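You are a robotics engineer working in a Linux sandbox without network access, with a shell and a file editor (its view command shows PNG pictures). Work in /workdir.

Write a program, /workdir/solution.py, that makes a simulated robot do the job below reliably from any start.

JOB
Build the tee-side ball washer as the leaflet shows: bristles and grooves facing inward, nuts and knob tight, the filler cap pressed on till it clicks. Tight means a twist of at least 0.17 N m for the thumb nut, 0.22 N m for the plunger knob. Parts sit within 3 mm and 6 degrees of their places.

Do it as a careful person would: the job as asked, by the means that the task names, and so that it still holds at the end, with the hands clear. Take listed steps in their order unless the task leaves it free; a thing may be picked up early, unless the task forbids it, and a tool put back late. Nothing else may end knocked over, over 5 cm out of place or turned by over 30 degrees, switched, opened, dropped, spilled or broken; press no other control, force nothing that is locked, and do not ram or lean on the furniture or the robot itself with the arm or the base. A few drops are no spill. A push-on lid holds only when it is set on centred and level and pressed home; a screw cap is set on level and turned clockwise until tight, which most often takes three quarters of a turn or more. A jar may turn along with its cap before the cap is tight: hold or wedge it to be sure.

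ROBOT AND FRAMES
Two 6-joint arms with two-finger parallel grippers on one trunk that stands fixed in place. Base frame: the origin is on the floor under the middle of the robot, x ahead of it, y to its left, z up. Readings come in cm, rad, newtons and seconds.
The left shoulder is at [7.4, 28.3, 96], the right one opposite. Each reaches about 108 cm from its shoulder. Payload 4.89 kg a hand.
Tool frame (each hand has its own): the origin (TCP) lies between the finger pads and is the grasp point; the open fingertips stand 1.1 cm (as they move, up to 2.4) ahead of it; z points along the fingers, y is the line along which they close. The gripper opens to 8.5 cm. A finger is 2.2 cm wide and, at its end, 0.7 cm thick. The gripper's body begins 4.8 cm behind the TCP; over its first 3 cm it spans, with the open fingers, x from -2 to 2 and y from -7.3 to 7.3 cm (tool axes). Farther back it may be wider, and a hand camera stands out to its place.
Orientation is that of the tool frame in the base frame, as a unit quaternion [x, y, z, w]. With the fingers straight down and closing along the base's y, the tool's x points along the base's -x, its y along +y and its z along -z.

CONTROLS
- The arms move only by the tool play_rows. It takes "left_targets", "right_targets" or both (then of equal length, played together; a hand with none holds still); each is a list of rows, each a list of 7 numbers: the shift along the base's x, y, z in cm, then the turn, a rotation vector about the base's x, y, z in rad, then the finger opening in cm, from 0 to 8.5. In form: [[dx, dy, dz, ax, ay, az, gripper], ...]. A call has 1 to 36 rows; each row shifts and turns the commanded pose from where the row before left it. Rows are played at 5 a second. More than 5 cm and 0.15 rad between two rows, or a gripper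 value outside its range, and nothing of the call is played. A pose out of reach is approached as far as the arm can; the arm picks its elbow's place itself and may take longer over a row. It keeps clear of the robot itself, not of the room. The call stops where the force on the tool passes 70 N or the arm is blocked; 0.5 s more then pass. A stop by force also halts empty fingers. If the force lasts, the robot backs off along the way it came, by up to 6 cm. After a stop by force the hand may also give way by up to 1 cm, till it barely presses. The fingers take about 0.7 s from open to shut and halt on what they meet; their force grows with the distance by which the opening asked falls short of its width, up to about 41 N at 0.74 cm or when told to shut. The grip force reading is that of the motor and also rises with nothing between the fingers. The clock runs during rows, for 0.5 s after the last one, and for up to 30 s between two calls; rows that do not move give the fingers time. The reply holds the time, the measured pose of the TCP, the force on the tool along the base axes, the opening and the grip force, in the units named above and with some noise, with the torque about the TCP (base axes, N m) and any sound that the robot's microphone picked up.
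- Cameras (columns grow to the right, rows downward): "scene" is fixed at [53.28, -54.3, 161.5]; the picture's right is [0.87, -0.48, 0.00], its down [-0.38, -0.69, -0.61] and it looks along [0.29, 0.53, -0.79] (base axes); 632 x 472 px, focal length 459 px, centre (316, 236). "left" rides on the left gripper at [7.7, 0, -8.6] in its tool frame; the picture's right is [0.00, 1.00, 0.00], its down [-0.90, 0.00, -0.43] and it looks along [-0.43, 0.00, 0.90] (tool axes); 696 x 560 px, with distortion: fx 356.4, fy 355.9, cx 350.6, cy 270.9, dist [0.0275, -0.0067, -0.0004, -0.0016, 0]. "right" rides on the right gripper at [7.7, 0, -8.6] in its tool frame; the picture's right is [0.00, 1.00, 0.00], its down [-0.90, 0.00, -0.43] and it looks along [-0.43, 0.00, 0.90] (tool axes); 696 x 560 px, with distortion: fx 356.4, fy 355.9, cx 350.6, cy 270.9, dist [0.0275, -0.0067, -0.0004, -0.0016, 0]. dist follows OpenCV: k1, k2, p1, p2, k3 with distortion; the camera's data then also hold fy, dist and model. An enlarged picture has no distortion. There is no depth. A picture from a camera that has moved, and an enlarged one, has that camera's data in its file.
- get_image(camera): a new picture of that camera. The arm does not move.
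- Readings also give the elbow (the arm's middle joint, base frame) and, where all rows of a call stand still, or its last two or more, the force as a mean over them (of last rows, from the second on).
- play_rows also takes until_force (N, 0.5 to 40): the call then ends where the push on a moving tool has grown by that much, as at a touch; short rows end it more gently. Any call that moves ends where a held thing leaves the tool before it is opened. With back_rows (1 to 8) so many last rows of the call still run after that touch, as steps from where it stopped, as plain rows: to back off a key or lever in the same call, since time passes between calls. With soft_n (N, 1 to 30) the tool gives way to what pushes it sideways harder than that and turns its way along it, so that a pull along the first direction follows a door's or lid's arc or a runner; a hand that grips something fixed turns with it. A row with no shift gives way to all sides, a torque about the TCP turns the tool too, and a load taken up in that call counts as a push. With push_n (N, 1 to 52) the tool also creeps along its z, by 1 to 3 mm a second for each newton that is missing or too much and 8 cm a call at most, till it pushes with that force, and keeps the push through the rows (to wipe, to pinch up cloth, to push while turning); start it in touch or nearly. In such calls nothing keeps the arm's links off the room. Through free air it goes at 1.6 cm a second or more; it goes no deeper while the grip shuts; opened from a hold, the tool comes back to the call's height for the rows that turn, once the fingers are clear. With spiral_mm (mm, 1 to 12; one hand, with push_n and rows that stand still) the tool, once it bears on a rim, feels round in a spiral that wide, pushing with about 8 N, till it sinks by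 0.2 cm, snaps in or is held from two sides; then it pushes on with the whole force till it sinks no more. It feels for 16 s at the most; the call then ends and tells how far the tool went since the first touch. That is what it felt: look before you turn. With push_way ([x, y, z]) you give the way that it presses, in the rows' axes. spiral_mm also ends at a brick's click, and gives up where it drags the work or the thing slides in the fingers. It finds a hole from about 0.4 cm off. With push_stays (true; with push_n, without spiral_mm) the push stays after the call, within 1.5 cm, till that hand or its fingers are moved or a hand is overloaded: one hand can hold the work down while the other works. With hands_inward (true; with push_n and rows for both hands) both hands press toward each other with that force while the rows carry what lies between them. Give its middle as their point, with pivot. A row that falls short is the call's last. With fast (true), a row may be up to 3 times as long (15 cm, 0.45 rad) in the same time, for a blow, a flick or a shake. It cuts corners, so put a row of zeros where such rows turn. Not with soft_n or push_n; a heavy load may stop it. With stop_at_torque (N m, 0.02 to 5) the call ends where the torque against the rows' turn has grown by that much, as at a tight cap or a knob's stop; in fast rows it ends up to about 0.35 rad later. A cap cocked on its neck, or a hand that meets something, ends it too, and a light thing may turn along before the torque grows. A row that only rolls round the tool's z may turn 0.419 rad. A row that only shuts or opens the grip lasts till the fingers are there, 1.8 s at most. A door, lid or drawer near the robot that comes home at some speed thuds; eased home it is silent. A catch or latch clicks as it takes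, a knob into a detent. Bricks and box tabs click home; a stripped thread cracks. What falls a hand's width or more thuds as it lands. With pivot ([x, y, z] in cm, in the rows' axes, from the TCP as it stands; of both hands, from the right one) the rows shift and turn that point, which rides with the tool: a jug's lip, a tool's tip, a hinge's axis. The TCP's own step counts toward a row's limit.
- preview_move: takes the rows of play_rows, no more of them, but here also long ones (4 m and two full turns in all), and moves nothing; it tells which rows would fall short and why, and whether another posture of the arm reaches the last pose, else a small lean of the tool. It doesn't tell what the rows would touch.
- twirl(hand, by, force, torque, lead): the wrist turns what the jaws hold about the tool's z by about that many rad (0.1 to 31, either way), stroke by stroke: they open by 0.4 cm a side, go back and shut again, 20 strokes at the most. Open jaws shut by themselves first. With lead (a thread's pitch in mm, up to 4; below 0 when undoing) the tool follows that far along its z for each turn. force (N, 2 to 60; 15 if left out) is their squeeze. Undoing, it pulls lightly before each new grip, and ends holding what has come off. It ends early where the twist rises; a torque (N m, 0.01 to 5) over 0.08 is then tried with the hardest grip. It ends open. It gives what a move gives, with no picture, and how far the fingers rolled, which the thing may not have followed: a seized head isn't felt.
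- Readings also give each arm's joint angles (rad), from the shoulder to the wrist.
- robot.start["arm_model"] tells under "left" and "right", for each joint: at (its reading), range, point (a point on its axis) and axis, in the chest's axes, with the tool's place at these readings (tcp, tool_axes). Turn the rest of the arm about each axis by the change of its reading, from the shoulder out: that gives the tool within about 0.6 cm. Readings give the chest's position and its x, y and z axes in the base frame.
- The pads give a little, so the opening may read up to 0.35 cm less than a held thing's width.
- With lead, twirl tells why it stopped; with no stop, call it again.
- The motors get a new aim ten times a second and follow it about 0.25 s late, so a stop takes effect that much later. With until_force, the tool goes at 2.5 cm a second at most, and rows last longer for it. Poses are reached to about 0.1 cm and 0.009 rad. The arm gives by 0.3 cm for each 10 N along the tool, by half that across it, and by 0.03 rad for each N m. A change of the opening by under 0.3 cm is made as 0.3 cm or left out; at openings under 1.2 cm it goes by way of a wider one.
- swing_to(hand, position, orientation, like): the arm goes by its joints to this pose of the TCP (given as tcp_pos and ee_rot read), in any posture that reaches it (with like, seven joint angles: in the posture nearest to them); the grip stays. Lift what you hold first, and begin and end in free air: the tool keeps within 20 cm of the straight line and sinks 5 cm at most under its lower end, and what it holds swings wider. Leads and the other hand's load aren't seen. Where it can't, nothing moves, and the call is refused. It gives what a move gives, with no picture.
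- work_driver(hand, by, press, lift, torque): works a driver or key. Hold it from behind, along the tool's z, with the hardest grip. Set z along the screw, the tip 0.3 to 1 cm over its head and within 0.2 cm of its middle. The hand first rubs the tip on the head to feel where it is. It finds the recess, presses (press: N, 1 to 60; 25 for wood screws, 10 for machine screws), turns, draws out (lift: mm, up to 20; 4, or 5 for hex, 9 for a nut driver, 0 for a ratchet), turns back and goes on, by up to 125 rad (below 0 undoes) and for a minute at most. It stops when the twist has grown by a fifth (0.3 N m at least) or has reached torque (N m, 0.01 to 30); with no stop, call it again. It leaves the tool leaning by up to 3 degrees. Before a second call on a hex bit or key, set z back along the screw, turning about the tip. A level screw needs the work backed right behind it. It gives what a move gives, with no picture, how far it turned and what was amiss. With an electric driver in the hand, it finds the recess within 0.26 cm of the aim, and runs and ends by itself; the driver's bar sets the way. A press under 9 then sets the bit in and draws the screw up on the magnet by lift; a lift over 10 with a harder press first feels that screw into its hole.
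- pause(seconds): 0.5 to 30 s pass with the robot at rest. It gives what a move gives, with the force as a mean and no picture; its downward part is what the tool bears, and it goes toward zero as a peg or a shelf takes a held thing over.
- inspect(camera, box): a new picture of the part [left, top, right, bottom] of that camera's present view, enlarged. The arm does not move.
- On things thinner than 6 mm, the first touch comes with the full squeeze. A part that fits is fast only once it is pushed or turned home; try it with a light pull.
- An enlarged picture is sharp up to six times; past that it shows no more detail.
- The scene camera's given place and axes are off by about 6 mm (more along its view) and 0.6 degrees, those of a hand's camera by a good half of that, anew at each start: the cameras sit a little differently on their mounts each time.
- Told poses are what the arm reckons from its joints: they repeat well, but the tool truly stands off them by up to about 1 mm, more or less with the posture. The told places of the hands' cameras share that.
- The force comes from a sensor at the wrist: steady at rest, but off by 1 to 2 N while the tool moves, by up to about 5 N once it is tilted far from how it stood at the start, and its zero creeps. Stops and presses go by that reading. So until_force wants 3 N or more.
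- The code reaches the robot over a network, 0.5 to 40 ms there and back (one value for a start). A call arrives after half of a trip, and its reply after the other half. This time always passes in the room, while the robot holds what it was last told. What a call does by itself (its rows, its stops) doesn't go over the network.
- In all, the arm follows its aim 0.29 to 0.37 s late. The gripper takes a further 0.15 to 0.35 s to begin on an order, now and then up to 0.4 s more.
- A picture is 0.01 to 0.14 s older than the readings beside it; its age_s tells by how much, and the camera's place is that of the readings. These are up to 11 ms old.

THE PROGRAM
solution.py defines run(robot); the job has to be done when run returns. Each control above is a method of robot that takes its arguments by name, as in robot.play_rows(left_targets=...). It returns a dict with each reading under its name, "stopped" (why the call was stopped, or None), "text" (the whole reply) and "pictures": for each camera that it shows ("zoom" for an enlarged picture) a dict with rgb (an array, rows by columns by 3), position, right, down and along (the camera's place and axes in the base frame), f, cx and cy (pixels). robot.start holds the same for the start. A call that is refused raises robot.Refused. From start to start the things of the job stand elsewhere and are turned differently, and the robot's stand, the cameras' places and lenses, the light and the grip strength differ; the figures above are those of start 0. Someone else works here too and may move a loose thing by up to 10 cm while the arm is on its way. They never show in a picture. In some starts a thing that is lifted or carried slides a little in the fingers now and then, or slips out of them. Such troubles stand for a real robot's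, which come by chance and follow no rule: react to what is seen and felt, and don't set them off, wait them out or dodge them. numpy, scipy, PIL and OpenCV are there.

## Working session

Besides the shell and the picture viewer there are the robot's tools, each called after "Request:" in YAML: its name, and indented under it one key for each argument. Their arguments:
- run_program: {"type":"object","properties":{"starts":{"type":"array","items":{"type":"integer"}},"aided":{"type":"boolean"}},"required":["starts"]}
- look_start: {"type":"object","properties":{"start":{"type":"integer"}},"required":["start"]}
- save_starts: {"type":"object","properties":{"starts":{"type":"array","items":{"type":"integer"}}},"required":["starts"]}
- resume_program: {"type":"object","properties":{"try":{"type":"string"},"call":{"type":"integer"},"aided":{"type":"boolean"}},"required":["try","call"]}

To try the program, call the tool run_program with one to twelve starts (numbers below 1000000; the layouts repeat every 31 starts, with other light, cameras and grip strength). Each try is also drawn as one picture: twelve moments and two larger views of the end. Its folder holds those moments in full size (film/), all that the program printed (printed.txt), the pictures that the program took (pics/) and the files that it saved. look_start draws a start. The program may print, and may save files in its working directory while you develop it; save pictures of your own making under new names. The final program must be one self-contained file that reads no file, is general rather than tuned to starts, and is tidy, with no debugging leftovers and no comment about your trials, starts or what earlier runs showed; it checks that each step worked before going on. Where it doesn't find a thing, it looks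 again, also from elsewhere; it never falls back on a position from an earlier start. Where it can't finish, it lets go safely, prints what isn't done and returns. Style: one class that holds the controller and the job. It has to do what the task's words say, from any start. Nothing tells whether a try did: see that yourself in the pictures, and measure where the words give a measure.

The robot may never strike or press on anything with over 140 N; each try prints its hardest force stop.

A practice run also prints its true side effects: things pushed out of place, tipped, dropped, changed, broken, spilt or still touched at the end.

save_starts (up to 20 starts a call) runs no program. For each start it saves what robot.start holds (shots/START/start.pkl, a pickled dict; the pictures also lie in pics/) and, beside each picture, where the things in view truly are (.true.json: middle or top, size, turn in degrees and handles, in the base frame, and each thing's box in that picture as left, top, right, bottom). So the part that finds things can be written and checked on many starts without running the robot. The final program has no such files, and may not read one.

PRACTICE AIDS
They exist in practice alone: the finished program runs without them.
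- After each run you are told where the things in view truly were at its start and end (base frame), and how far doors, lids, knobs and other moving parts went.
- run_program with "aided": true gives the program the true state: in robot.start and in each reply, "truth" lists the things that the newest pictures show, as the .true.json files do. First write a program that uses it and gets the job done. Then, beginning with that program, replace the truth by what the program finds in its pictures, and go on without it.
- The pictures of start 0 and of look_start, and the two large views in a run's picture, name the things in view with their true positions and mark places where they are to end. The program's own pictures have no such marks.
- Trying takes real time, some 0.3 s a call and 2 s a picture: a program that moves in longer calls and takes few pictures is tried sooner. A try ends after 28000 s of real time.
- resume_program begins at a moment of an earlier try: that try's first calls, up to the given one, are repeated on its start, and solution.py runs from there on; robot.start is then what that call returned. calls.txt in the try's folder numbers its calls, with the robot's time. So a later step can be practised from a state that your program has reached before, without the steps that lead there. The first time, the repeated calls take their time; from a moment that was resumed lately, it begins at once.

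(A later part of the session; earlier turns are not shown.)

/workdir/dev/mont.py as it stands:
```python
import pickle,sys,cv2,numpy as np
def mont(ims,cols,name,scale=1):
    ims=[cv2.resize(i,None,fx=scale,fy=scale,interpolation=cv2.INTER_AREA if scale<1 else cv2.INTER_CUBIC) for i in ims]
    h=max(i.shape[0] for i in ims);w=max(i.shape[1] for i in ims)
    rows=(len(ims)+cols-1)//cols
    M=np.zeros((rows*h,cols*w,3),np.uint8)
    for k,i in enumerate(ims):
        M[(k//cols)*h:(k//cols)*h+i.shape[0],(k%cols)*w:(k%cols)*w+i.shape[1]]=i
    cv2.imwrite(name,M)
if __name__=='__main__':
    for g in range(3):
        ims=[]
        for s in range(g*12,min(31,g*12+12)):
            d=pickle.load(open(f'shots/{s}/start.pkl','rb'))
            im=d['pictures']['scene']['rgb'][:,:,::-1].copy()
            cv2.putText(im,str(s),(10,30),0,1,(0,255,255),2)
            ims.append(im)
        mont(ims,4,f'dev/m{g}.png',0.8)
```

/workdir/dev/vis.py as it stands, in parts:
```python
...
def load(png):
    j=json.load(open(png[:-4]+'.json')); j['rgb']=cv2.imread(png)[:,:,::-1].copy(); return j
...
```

View /workdir/start0/pics/000_scene.png

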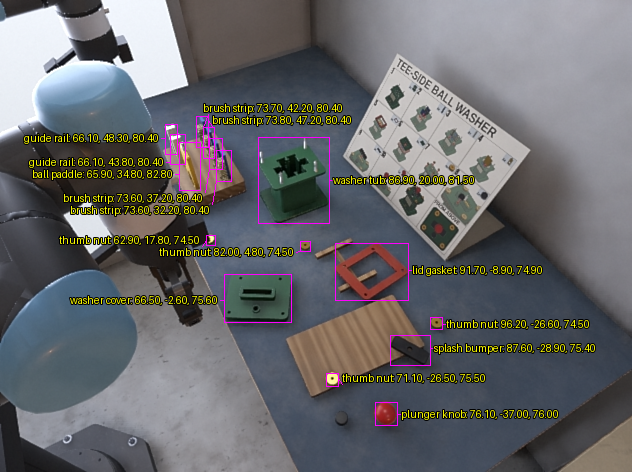

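View /workdir/dev/m0.png

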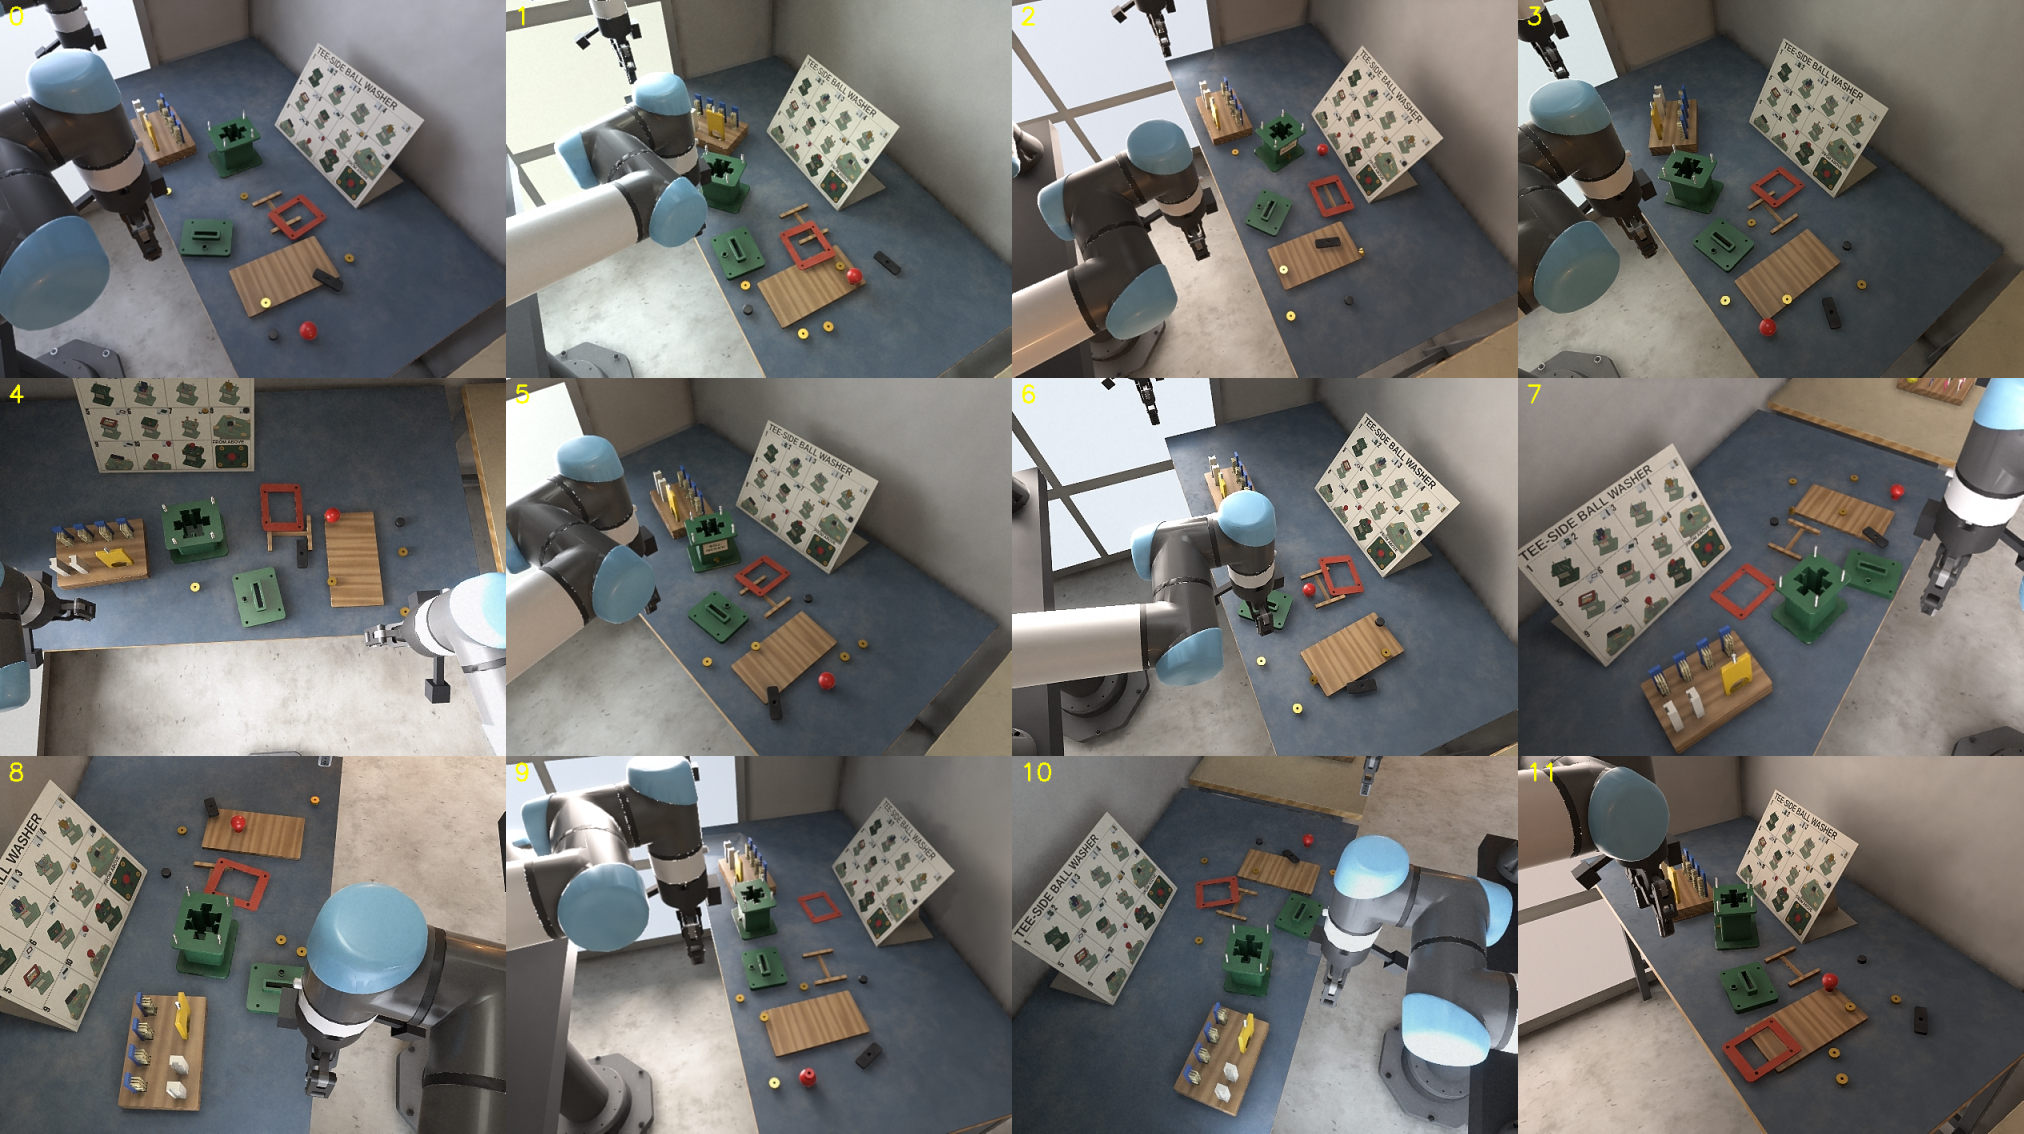

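```bash
cd /workdir; ls runs/007_start9/pics | grep png; ls runs/006_start9/pics | grep png; cat shots/0/pics/000_scene.true.json | head -c 2500
```

```text
000_left.png
000_right.png
000_scene.png
004_zoom.png
008_zoom.png
011_zoom.png
015_zoom.png
019_zoom.png
022_zoom.png
026_zoom.png
029_zoom.png
034_zoom.png
037_zoom.png
041_zoom.png
045_zoom.png
048_zoom.png
052_zoom.png
057_zoom.png
060_zoom.png
064_zoom.png
070_left.png
081_left.png
085_scene.png
088_scene.png
092_scene.png
097_zoom.png
100_zoom.png
104_zoom.png
107_zoom.png
111_zoom.png
114_zoom.png
118_zoom.png
121_zoom.png
124_zoom.png
128_zoom.png
131_zoom.png
135_zoom.png
137_right.png
000_left.png
000_right.png
000_scene.png
005_left.png
006_zoom.png
009_left.png
010_zoom.png
014_left.png
015_zoom.png
018_left.png
019_zoom.png
023_left.png
024_zoom.png
027_left.png
028_zoom.png
032_left.png
033_zoom.png
036_left.png
037_zoom.png
041_left.png
042_zoom.png
045_left.png
046_zoom.png
050_left.png
051_zoom.png
054_left.png
055_zoom.png
059_left.png
060_zoom.png
063_left.png
064_zoom.png
068_left.png
069_zoom.png
{"time_s": 0.0, "things": [{"name": "washer tub", "centre": [86.9, 20.0, 81.5], "size": [15.0, 12.0, 15.1], "yaw": 177.0, "tilt": 0, "foot_top_z": [74.0, 89.1], "box": [258, 137, 329, 223]}, {"name": "brush strip", "centre": [73.8, 47.2, 80.4], "size": [2.2, 2.2, 11.6], "yaw": -91.0, "tilt": 1, "foot_top_z": [74.6, 86.2], "box": [196, 116, 208, 147]}, {"name": "brush strip", "centre": [73.7, 42.2, 80.4], "size": [2.2, 2.2, 11.6], "yaw": -91.0, "tilt": 1, "foot_top_z": [74.6, 86.2], "box": [203, 127, 214, 158]}, {"name": "brush strip", "centre": [73.6, 37.2, 80.4], "size": [2.2, 2.2, 11.6], "yaw": -91.0, "tilt": 1, "foot_top_z": [74.6, 86.2], "box": [209, 138, 222, 169]}, {"name": "brush strip", "centre":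 [73.6, 32.2, 80.4], "size": [2.2, 2.2, 11.6], "yaw": -91.0, "tilt": 1, "foot_top_z": [74.6, 86.2], "box": [216, 150, 231, 181]}, {"name": "guide rail", "centre": [66.1, 48.3, 80.4], "size": [1.6, 2.2, 11.6], "yaw": -91.0, "tilt": 0, "foot_top_z": [74.6, 86.2], "box": [165, 124, 177, 154]}, {"name": "guide rail", "centre": [66.1, 43.8, 80.4], "size": [1.6, 2.2, 11.6], "yaw": -91.0, "tilt": 0, "foot_top_z": [74.6, 86.2], "box": [170, 134, 185, 164]}, {"name": "ball paddle", "centre": [65.9, 34.8, 82.8], "size": [6.0, 1.0, 16.3], "yaw": -91.0, "tilt": 0, "foot_top_z": [74.6, 90.9], "box": [179, 142, 200, 190]}, {"name": "lid gasket", "centre": [91.7, -8.9, 74.9], "size": [13.6, 10.9, 0.4], "yaw": 9.0, "tilt": 6, "foot_top_z": [74.0, 75.8], "box": [335, 243, 408, 300]}, {"name": "washer cover", "centre": [66.5, -2.6, 75.6], "size": [13.6, 10.9, 3.2], "yaw": -31.0, "tilt": 0, "foot_top_z": [74.0, 77.2], "box": [224, 274, 291, 322]}, {"name": "splash bumper", "centre": [87.6, -28.9, 75.4], "size": [7.6, 2.8, 0.9], "yaw": -62.0, "tilt": 0, "foot_top_z": [75.0, 75.9], "box": [390, 335, 430, 365]}, {"name": "thumb nut", "centre": [82.0, 4.8, 74.5], "size": [2.3, 2.3, 1.1], "yaw": -100.0, "tilt": 0, "foot_top_z": [74.0, 75.1], "box": [300, 241, 310, 251]}, {"name": "thumb nut", "centre": [96.2, -26.6, 74.5], "size": [2.3, 2.3, 1.1], "yaw": -97.0, "tilt": 0, "foot_top_z": [74.0, 75.1], "box": [430, 317, 442, 329]}, {"name": "thumb nut", "centre": [62.9, 17.8, 74.5], "size": [2.3, 2.3, 1.1], "yaw": -54.0, "tilt": 0, "foot_top_z": [74.0, 75.1], "box": [206, 235, 215, 245]}, {"name": "thumb nut", "centre": [71.1, -26.5, 75.5], "size": [2.3, 2.3, 1.1], "yaw": -78.0, "tilt": 0, "foot_top_z": [75.0, 76.1], "box": [326, 373, 338, 386]}, {"name": "plunger knob", "centre": [7
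```

```bash
cd /workdir; python -c "
import sys,glob,cv2; sys.path.insert(0,'dev')
from mont import mont
f=sorted(glob.glob('runs/007_start9/pics/*_zoom.png'))
mont([cv2.imread(x) for x in f],6,'dev/a.png',0.48)
f=sorted(glob.glob('runs/006_start9/pics/*_zoom.png'))
mont([cv2.imread(x) for x in f],5,'dev/b.png',0.5)
"
```

```text
(no output)
```

View /workdir/dev/a.png

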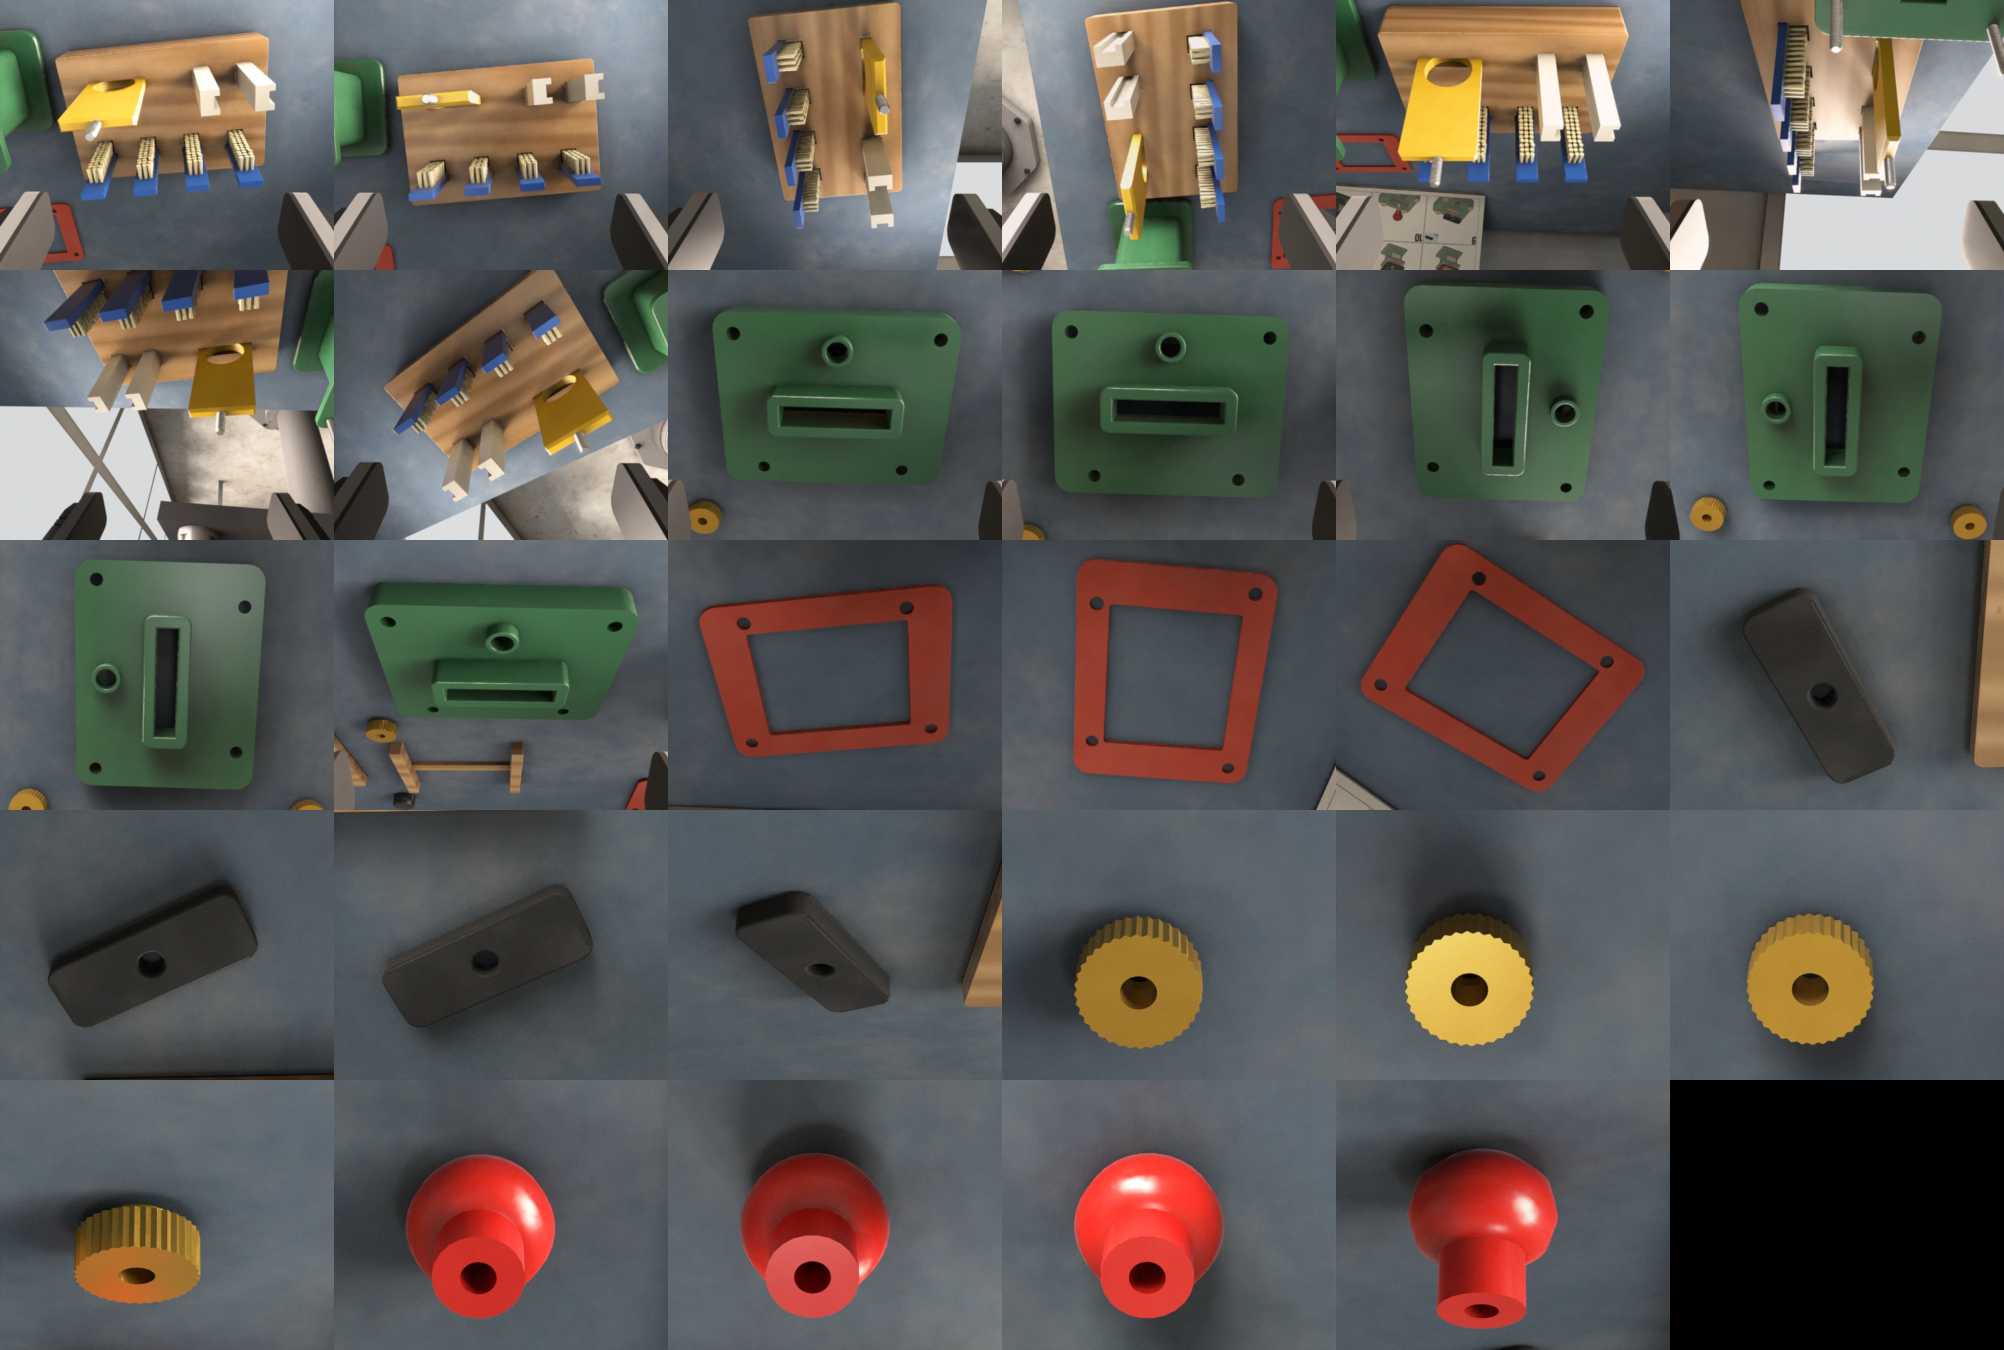

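View /workdir/dev/b.png

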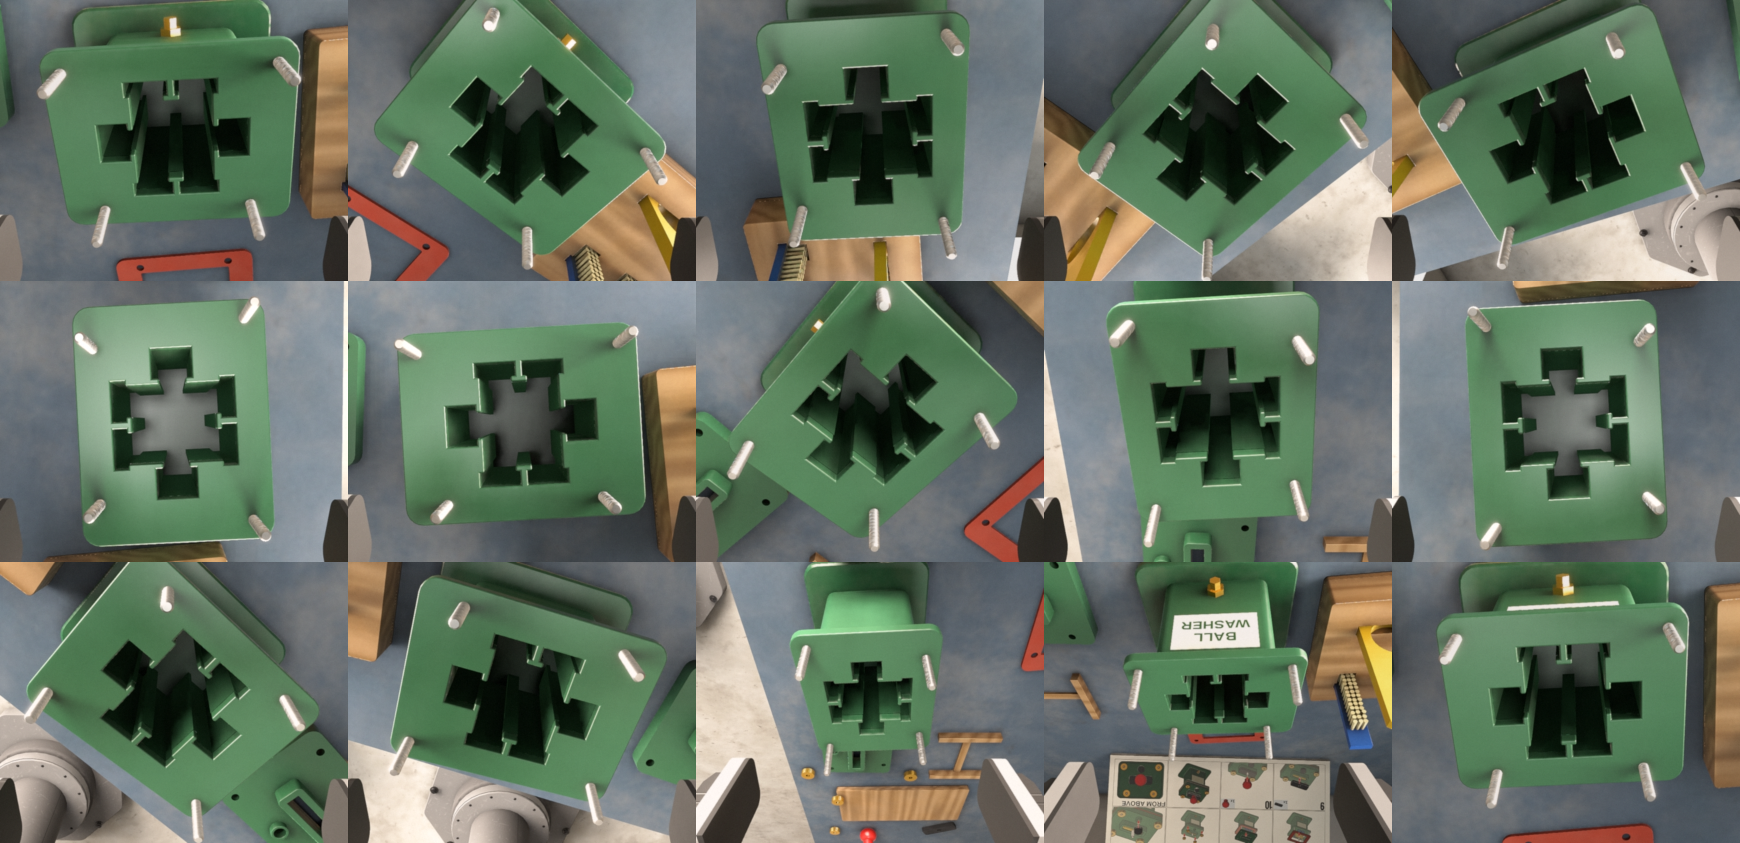

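```bash
cd /workdir; cat solution.py | head -60; cat runs/009_start9/printed.txt | cut -c1-200 | head -70; python -c "
import pickle
d=pickle.load(open('shots/0/start.pkl','rb'))
print(d.keys()); import json; print(json.dumps(d['arm_model'])[:2500])"
```

```text
import numpy as np, cv2, time, pickle, os
from scipy.spatial.transform import Rotation as Rot
def down(yaw=0.0, pitch=0.0):
    # tool pointing down; yaw (deg) about z; pitch (deg) tilts tool z towards +x (before yaw)
    R0=np.array([[-1,0,0],[0,1,0],[0,0,-1.]])
    return Rot.from_euler('z',yaw,degrees=True).as_matrix()@Rot.from_euler('y',-pitch,degrees=True).as_matrix()@R0
class B:
    def __init__(s,robot):
        s.r=robot; s.last=robot.start; s.grip={h:min(8.5,max(0,robot.start[h+'_opening'])) for h in ('left','right')}
    def pose(s,h):
        return np.array(s.last[h+'_tcp_pos']),Rot.from_quat(s.last[h+'_ee_rot']).as_matrix()
    def move(s,h,p,R=None,g=None,step=4.0,astep=0.14,**kw):
        p0,R0=s.pose(h)
        if R is None: R=R0
        if g is not None: s.grip[h]=g
        d=np.array(p,float)-p0; rv=Rot.from_matrix(R@R0.T).as_rotvec()
        n=max(1,int(np.ceil(max(np.linalg.norm(d)/step,np.linalg.norm(rv)/astep))))
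        rows=[[*(d/n),*(rv/n),s.grip[h]] for _ in range(n)]
        rows=[[float(x) for x in r] for r in rows]
        for i in range(0,n,36):
            s.last=s.r.play_rows(**{h+'_targets':rows[i:i+36]},**kw)
            if s.last['stopped']: print('STOP',s.last['stopped']); break
        return s.last
    def cam_to(s,h,target,dist,R):
        # put camera at dist from target along its axis
        al=R@np.array([-0.43,0,0.903]); cp=np.array(target)-al*dist
        return s.move(h,cp-R@np.array([7.7,0,-8.6]),R)
def zoom_on(b,cam,pt,rad):
    p,R=b.pose(cam); c=p+R@np.array([7.6,0,-8.7]); al=R@np.array([-0.43,0,0.903]); ri=R[:,1]; dn=np.cross(al,ri)
    P=b.r.start['pictures'].get(cam) if 'pictures' in b.r.start else None
    d=np.array(pt)-c; z=d@al; u=350.6+356*(d@ri)/z; v=270.9+356*(d@dn)/z; r=356*rad/z
    H,W=560,696
    return b.r.inspect(camera=cam,box=[int(max(0,u-r*1.24)),int(max(0,v-r)),int(min(W,u+r*1.24)),int(min(H,v+r))])
def tr(r):
    T={}
    for t in r.get('truth',[]): T.setdefault(t['name'],[]).append(t)
    return T
def show(r,h,tag=''):
    print(tag,r['clock'],r[h+'_tcp_pos'],'F',r[h+'_force'],'T',r[h+'_ft_torque'],'op',r[h+'_opening'],'gf',r[h+'_grip_force'],r['stopped'],[l for l in r['text'].split('\n') if not l.startswith(('left','right','clock','chest'))])
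def still(b,h,n=3,g=None,**kw):
    if g is not None: b.grip[h]=g
    b.last=b.r.play_rows(**{h+'_targets':[[0,0,0,0,0,0,b.grip[h]]]*n},**kw); return b.last
def run(robot):
    b=B(robot); h='left'
    def err(p,R,tag):
        q,Q=b.pose(h); print(tag,b.last['clock'],np.round(q-p,2),np.round(Rot.from_matrix(Q@R.T).as_rotvec()*1000,1),b.last[h+'_force'])
    b.move('right',[45,-50,112],down(0))
    for p,R in [([70,3,100],down(60)),([72,-3,101],down(-100,15))]:
        p=np.array(p,float)
        b.move(h,p,R,g=2); err(p,R,'move')
        still(b,h,1); err(p,R,'still'); still(b,h,1); err(p,R,'still')
        for i in range(4): b.move(h,p,R); err(p,R,'corr')
        for i in range(4):
            b.last=robot.play_rows(left_targets=[[0,0,-0.1,0,0,0,2]]*5,until_force=4); p[2]-=0.5; err(p,R,'down')
        b.last=robot.play_rows(left_targets=[[0,0,-0.5,0,0,0,2]]*10,until_force=4); p[2]-=5; err(p,R,'down5')
        for i in range(4):
            b.last=robot.play_rows(left_targets=[[0.03,0,0,0,0,0,2]]); p[0]+=0.03; err(p,R,'x.03')
        for i in range(3):
            b.last=robot.play_rows(left_targets=[[0,-0.03,0,0,0,0,2]]); p[1]-=0.03; err(p,R,'y.03')
    print(b.last['left_ee_rot'])
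move 5.1 [ 0.03 -0.01 -0.08] [-1.   1.7  1.8] [-0.2, 0.0, 0.2]
still 6.0 [ 0.03  0.02 -0.06] [-2.   3.5  1.8] [0.0, 0.0, 0.3]
still 6.8 [ 0.03  0.02 -0.06] [-2.   3.5  1.8] [-0.2, 0.1, 0.4]
corr 7.7 [0.03 0.03 0.03] [-2.   3.5  1.8] [-0.1, 0.1, 0.2]
corr 8.6 [0.02 0.03 0.04] [ 5.  -8.7  1.8] [-0.2, -0.2, 0.1]
corr 9.5 [-0.09 -0.06 -0.06] [-2.   3.5 -7.2] [-0.4, 0.0, 0.1]
corr 10.4 [0.01 0.   0.04] [-2.   3.5  1.8] [-0.1, -0.2, 0.3]
down 12.1 [0.02 0.01 0.03] [-2.   3.5  1.8] [0.0, -0.4, 0.8]
down 13.8 [0.06 0.02 0.03] [-2.   3.5  1.8] [0.4, -0.2, 0.5]
down 15.5 [0.04 0.01 0.  ] [-2.   3.5  1.8] [-0.2, -0.8, 0.6]
down 17.2 [0.05 0.   0.02] [-2.   3.5  1.8] [-0.3, -0.7, 0.4]
down5 19.9 [0.04 0.03 0.06] [-2.   3.5  1.8] [-0.2, -0.6, 0.6]
x.03 20.8 [0.01 0.03 0.06] [-2.   3.5  1.8] [-0.1, -0.5, 0.3]
x.03 21.6 [-0.02  0.03  0.06] [-2.   3.5  1.8] [-0.1, -0.4, 0.6]
x.03 22.6 [ 0.07 -0.02  0.06] [-2.   3.5  1.8] [-0.4, -0.4, 0.4]
x.03 23.4 [ 0.03 -0.02  0.05] [-2.   3.5  1.8] [-0.4, -0.5, 0.3]
y.03 24.3 [0.03 0.01 0.05] [-2.   3.5  1.8] [-0.4, -0.4, 0.2]
y.03 25.2 [0.03 0.04 0.05] [-2.   3.5  1.8] [-0.4, -0.5, 0.1]
y.03 26.1 [ 0.   -0.01  0.06] [-2.   3.5  1.8] [-0.3, -0.3, 0.5]
move 30.8 [-0.06 -0.09 -0.02] [-1.6  1.5  0. ] [1.0, 0.9, 0.0]
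still 31.7 [-0.06 -0.09  0.  ] [-1.4  1.6  1.6] [0.9, 0.8, 0.1]
still 32.6 [-0.06 -0.09  0.  ] [-1.4  1.6  1.6] [0.7, 0.6, 0.1]
corr 33.5 [-0.05  0.    0.01] [-1.4  1.6  1.6] [0.7, 0.8, 0.0]
corr 34.4 [ 0.06 -0.01  0.02] [-1.4  1.6  1.6] [0.8, 0.8, -0.1]
corr 35.3 [ 0.06 -0.01  0.01] [-1.4  1.6  1.6] [0.8, 0.5, 0.2]
corr 36.1 [-0.05  0.02  0.01] [-1.4  1.6  1.6] [0.8, 0.4, 0.0]
down 37.8 [-0.02  0.01  0.01] [-1.4  1.6  1.6] [0.5, 0.1, 0.3]
down 39.5 [-0.06  0.   -0.01] [-1.4  1.6  1.6] [0.6, 0.4, 0.3]
down 41.2 [-0.05  0.   -0.05] [-1.4  1.6  1.6] [0.7, 0.5, 0.4]
down 42.9 [-0.04 -0.01 -0.03] [-1.4  1.6  1.6] [1.0, 0.3, 0.1]
down5 45.6 [-0.05 -0.01 -0.01] [-2.2 -5.2 -7.6] [0.8, -0.6, 0.5]
x.03 46.5 [-0.09  0.   -0.02] [-2.2 -5.2 -7.6] [0.7, -0.6, 0.7]
x.03 47.4 [-0.11  0.07 -0.02] [-2.2 -5.2 -7.6] [0.7, -0.6, 0.6]
x.03 48.3 [-0.04  0.07 -0.01] [-2.2 -5.2 -7.6] [0.6, -0.4, 0.3]
x.03 49.2 [-0.07  0.07 -0.02] [-2.2 -5.2 -7.6] [0.6, -0.4, 0.3]
y.03 50.1 [-0.07  0.1  -0.01] [-2.2 -5.2 -7.6] [0.7, -0.6, 0.3]
y.03 51.0 [-0.06 -0.   -0.01] [-2.2 -5.2 -7.6] [0.7, -0.4, 0.6]
y.03 51.9 [-0.06  0.04 -0.01] [-2.2 -5.2 -7.6] [0.7, -0.2, 0.6]
[0.762, 0.634, -0.099, 0.086]
{'position': array([ 73.64,   6.41, 100.42]), 'right': array([ 0.9832, -0.1825,  0.0052]), 'down': array([-0.142 , -0.7465,  0.65  ]), 'along': array([-0.1147, -0.6398, -0.7599]), 'f': 356.4, 'cx': 35
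left hand would fall short: row 1 (row 1: joint 3 at its end (1 is at the shoulder); short by 25.9 cm and 0.0 rad; no clear posture reaches the last pose from here)
dict_keys(['stopped', 'text', 'clock', 'left_tcp_pos', 'left_ee_rot', 'left_force', 'left_ft_torque', 'left_opening', 'left_grip_force', 'left_joint angles', 'left_elbow', 'right_tcp_pos', 'right_ee_rot', 'right_force', 'right_ft_torque', 'right_opening', 'right_grip_force', 'right_joint angles', 'right_elbow', 'chest position', 'chest axes', 'pictures', 'arm_model'])
{"left": {"at": [-0.1028, 0.02147, 0.0, 1.7565, 1.77797, 1.56992, -0.10297], "range": [[-2.96706, 2.96706], [-1.65806, 1.95477], [0.0, 0.0], [0.03491, 2.86234], [-1.15192, 4.76475], [-2.96706, 2.96706], [-3.05433, 3.05433]], "point": [[6.0, 42.0, 0.0], [7.42, 28.27, 0.0], [7.42, 28.27, 0.0], [6.98, 41.4, 42.49], [45.14, 45.34, 34.42], [46.44, 32.7, 34.42], [56.39, 33.72, 24.42]], "axis": [[0.0, 0.0, -1.0], [-0.1027, 0.9947, 0.0], [0.0, 0.0, 0.0], [-0.1027, 0.9947, 0.0], [0.1027, -0.9947, 0.0], [0.9947, 0.1027, -0.0001], [0.0, 0.0009, 1.0]], "slides": [false, false, false, false, false, false, false], "tcp": [56.39, 33.71, 10.22], "tool_axes": [[-1.0, 0.0001, 0.0], [0.0001, 1.0, -0.0009], [0.0, -0.0009, -1.0]]}, "right": {"at": [0.20281, 0.03368, 0.0, 1.59767, 1.63188, 1.56957, 0.20368], "range": [[-2.96706, 2.96706], [-1.65806, 1.95477], [0.0, 0.0], [0.03491, 2.86234], [-1.15192, 4.76475], [-2.96706, 2.96706], [-3.05433, 3.05433]], "point": [[6.0, -42.0, 0.0], [3.22, -28.48, 0.0], [3.22, -28.48, 0.0], [7.26, -41.03, 42.48], [45.59, -33.15, 40.1], [43.03, -20.71, 40.1], [52.83, -18.68, 30.11]], "axis": [[0.0, 0.0, 1.0], [-0.2014, 0.9795, 0.0], [0.0, 0.0, 0.0], [-0.2014, 0.9795, 0.0], [0.2014, -0.9795, 0.0], [-0.9795, -0.2014, -0.0006], [0.0004, 0.0014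, -1.0]], "slides": [false, false, false, false, false, false, false], "tcp": [52.84, -18.66, 15.91], "tool_axes": [[-1.0, 0.0009, -0.0003], [0.0009, 1.0, 0.0014], [0.0004, 0.0014, -1.0]]}}
```

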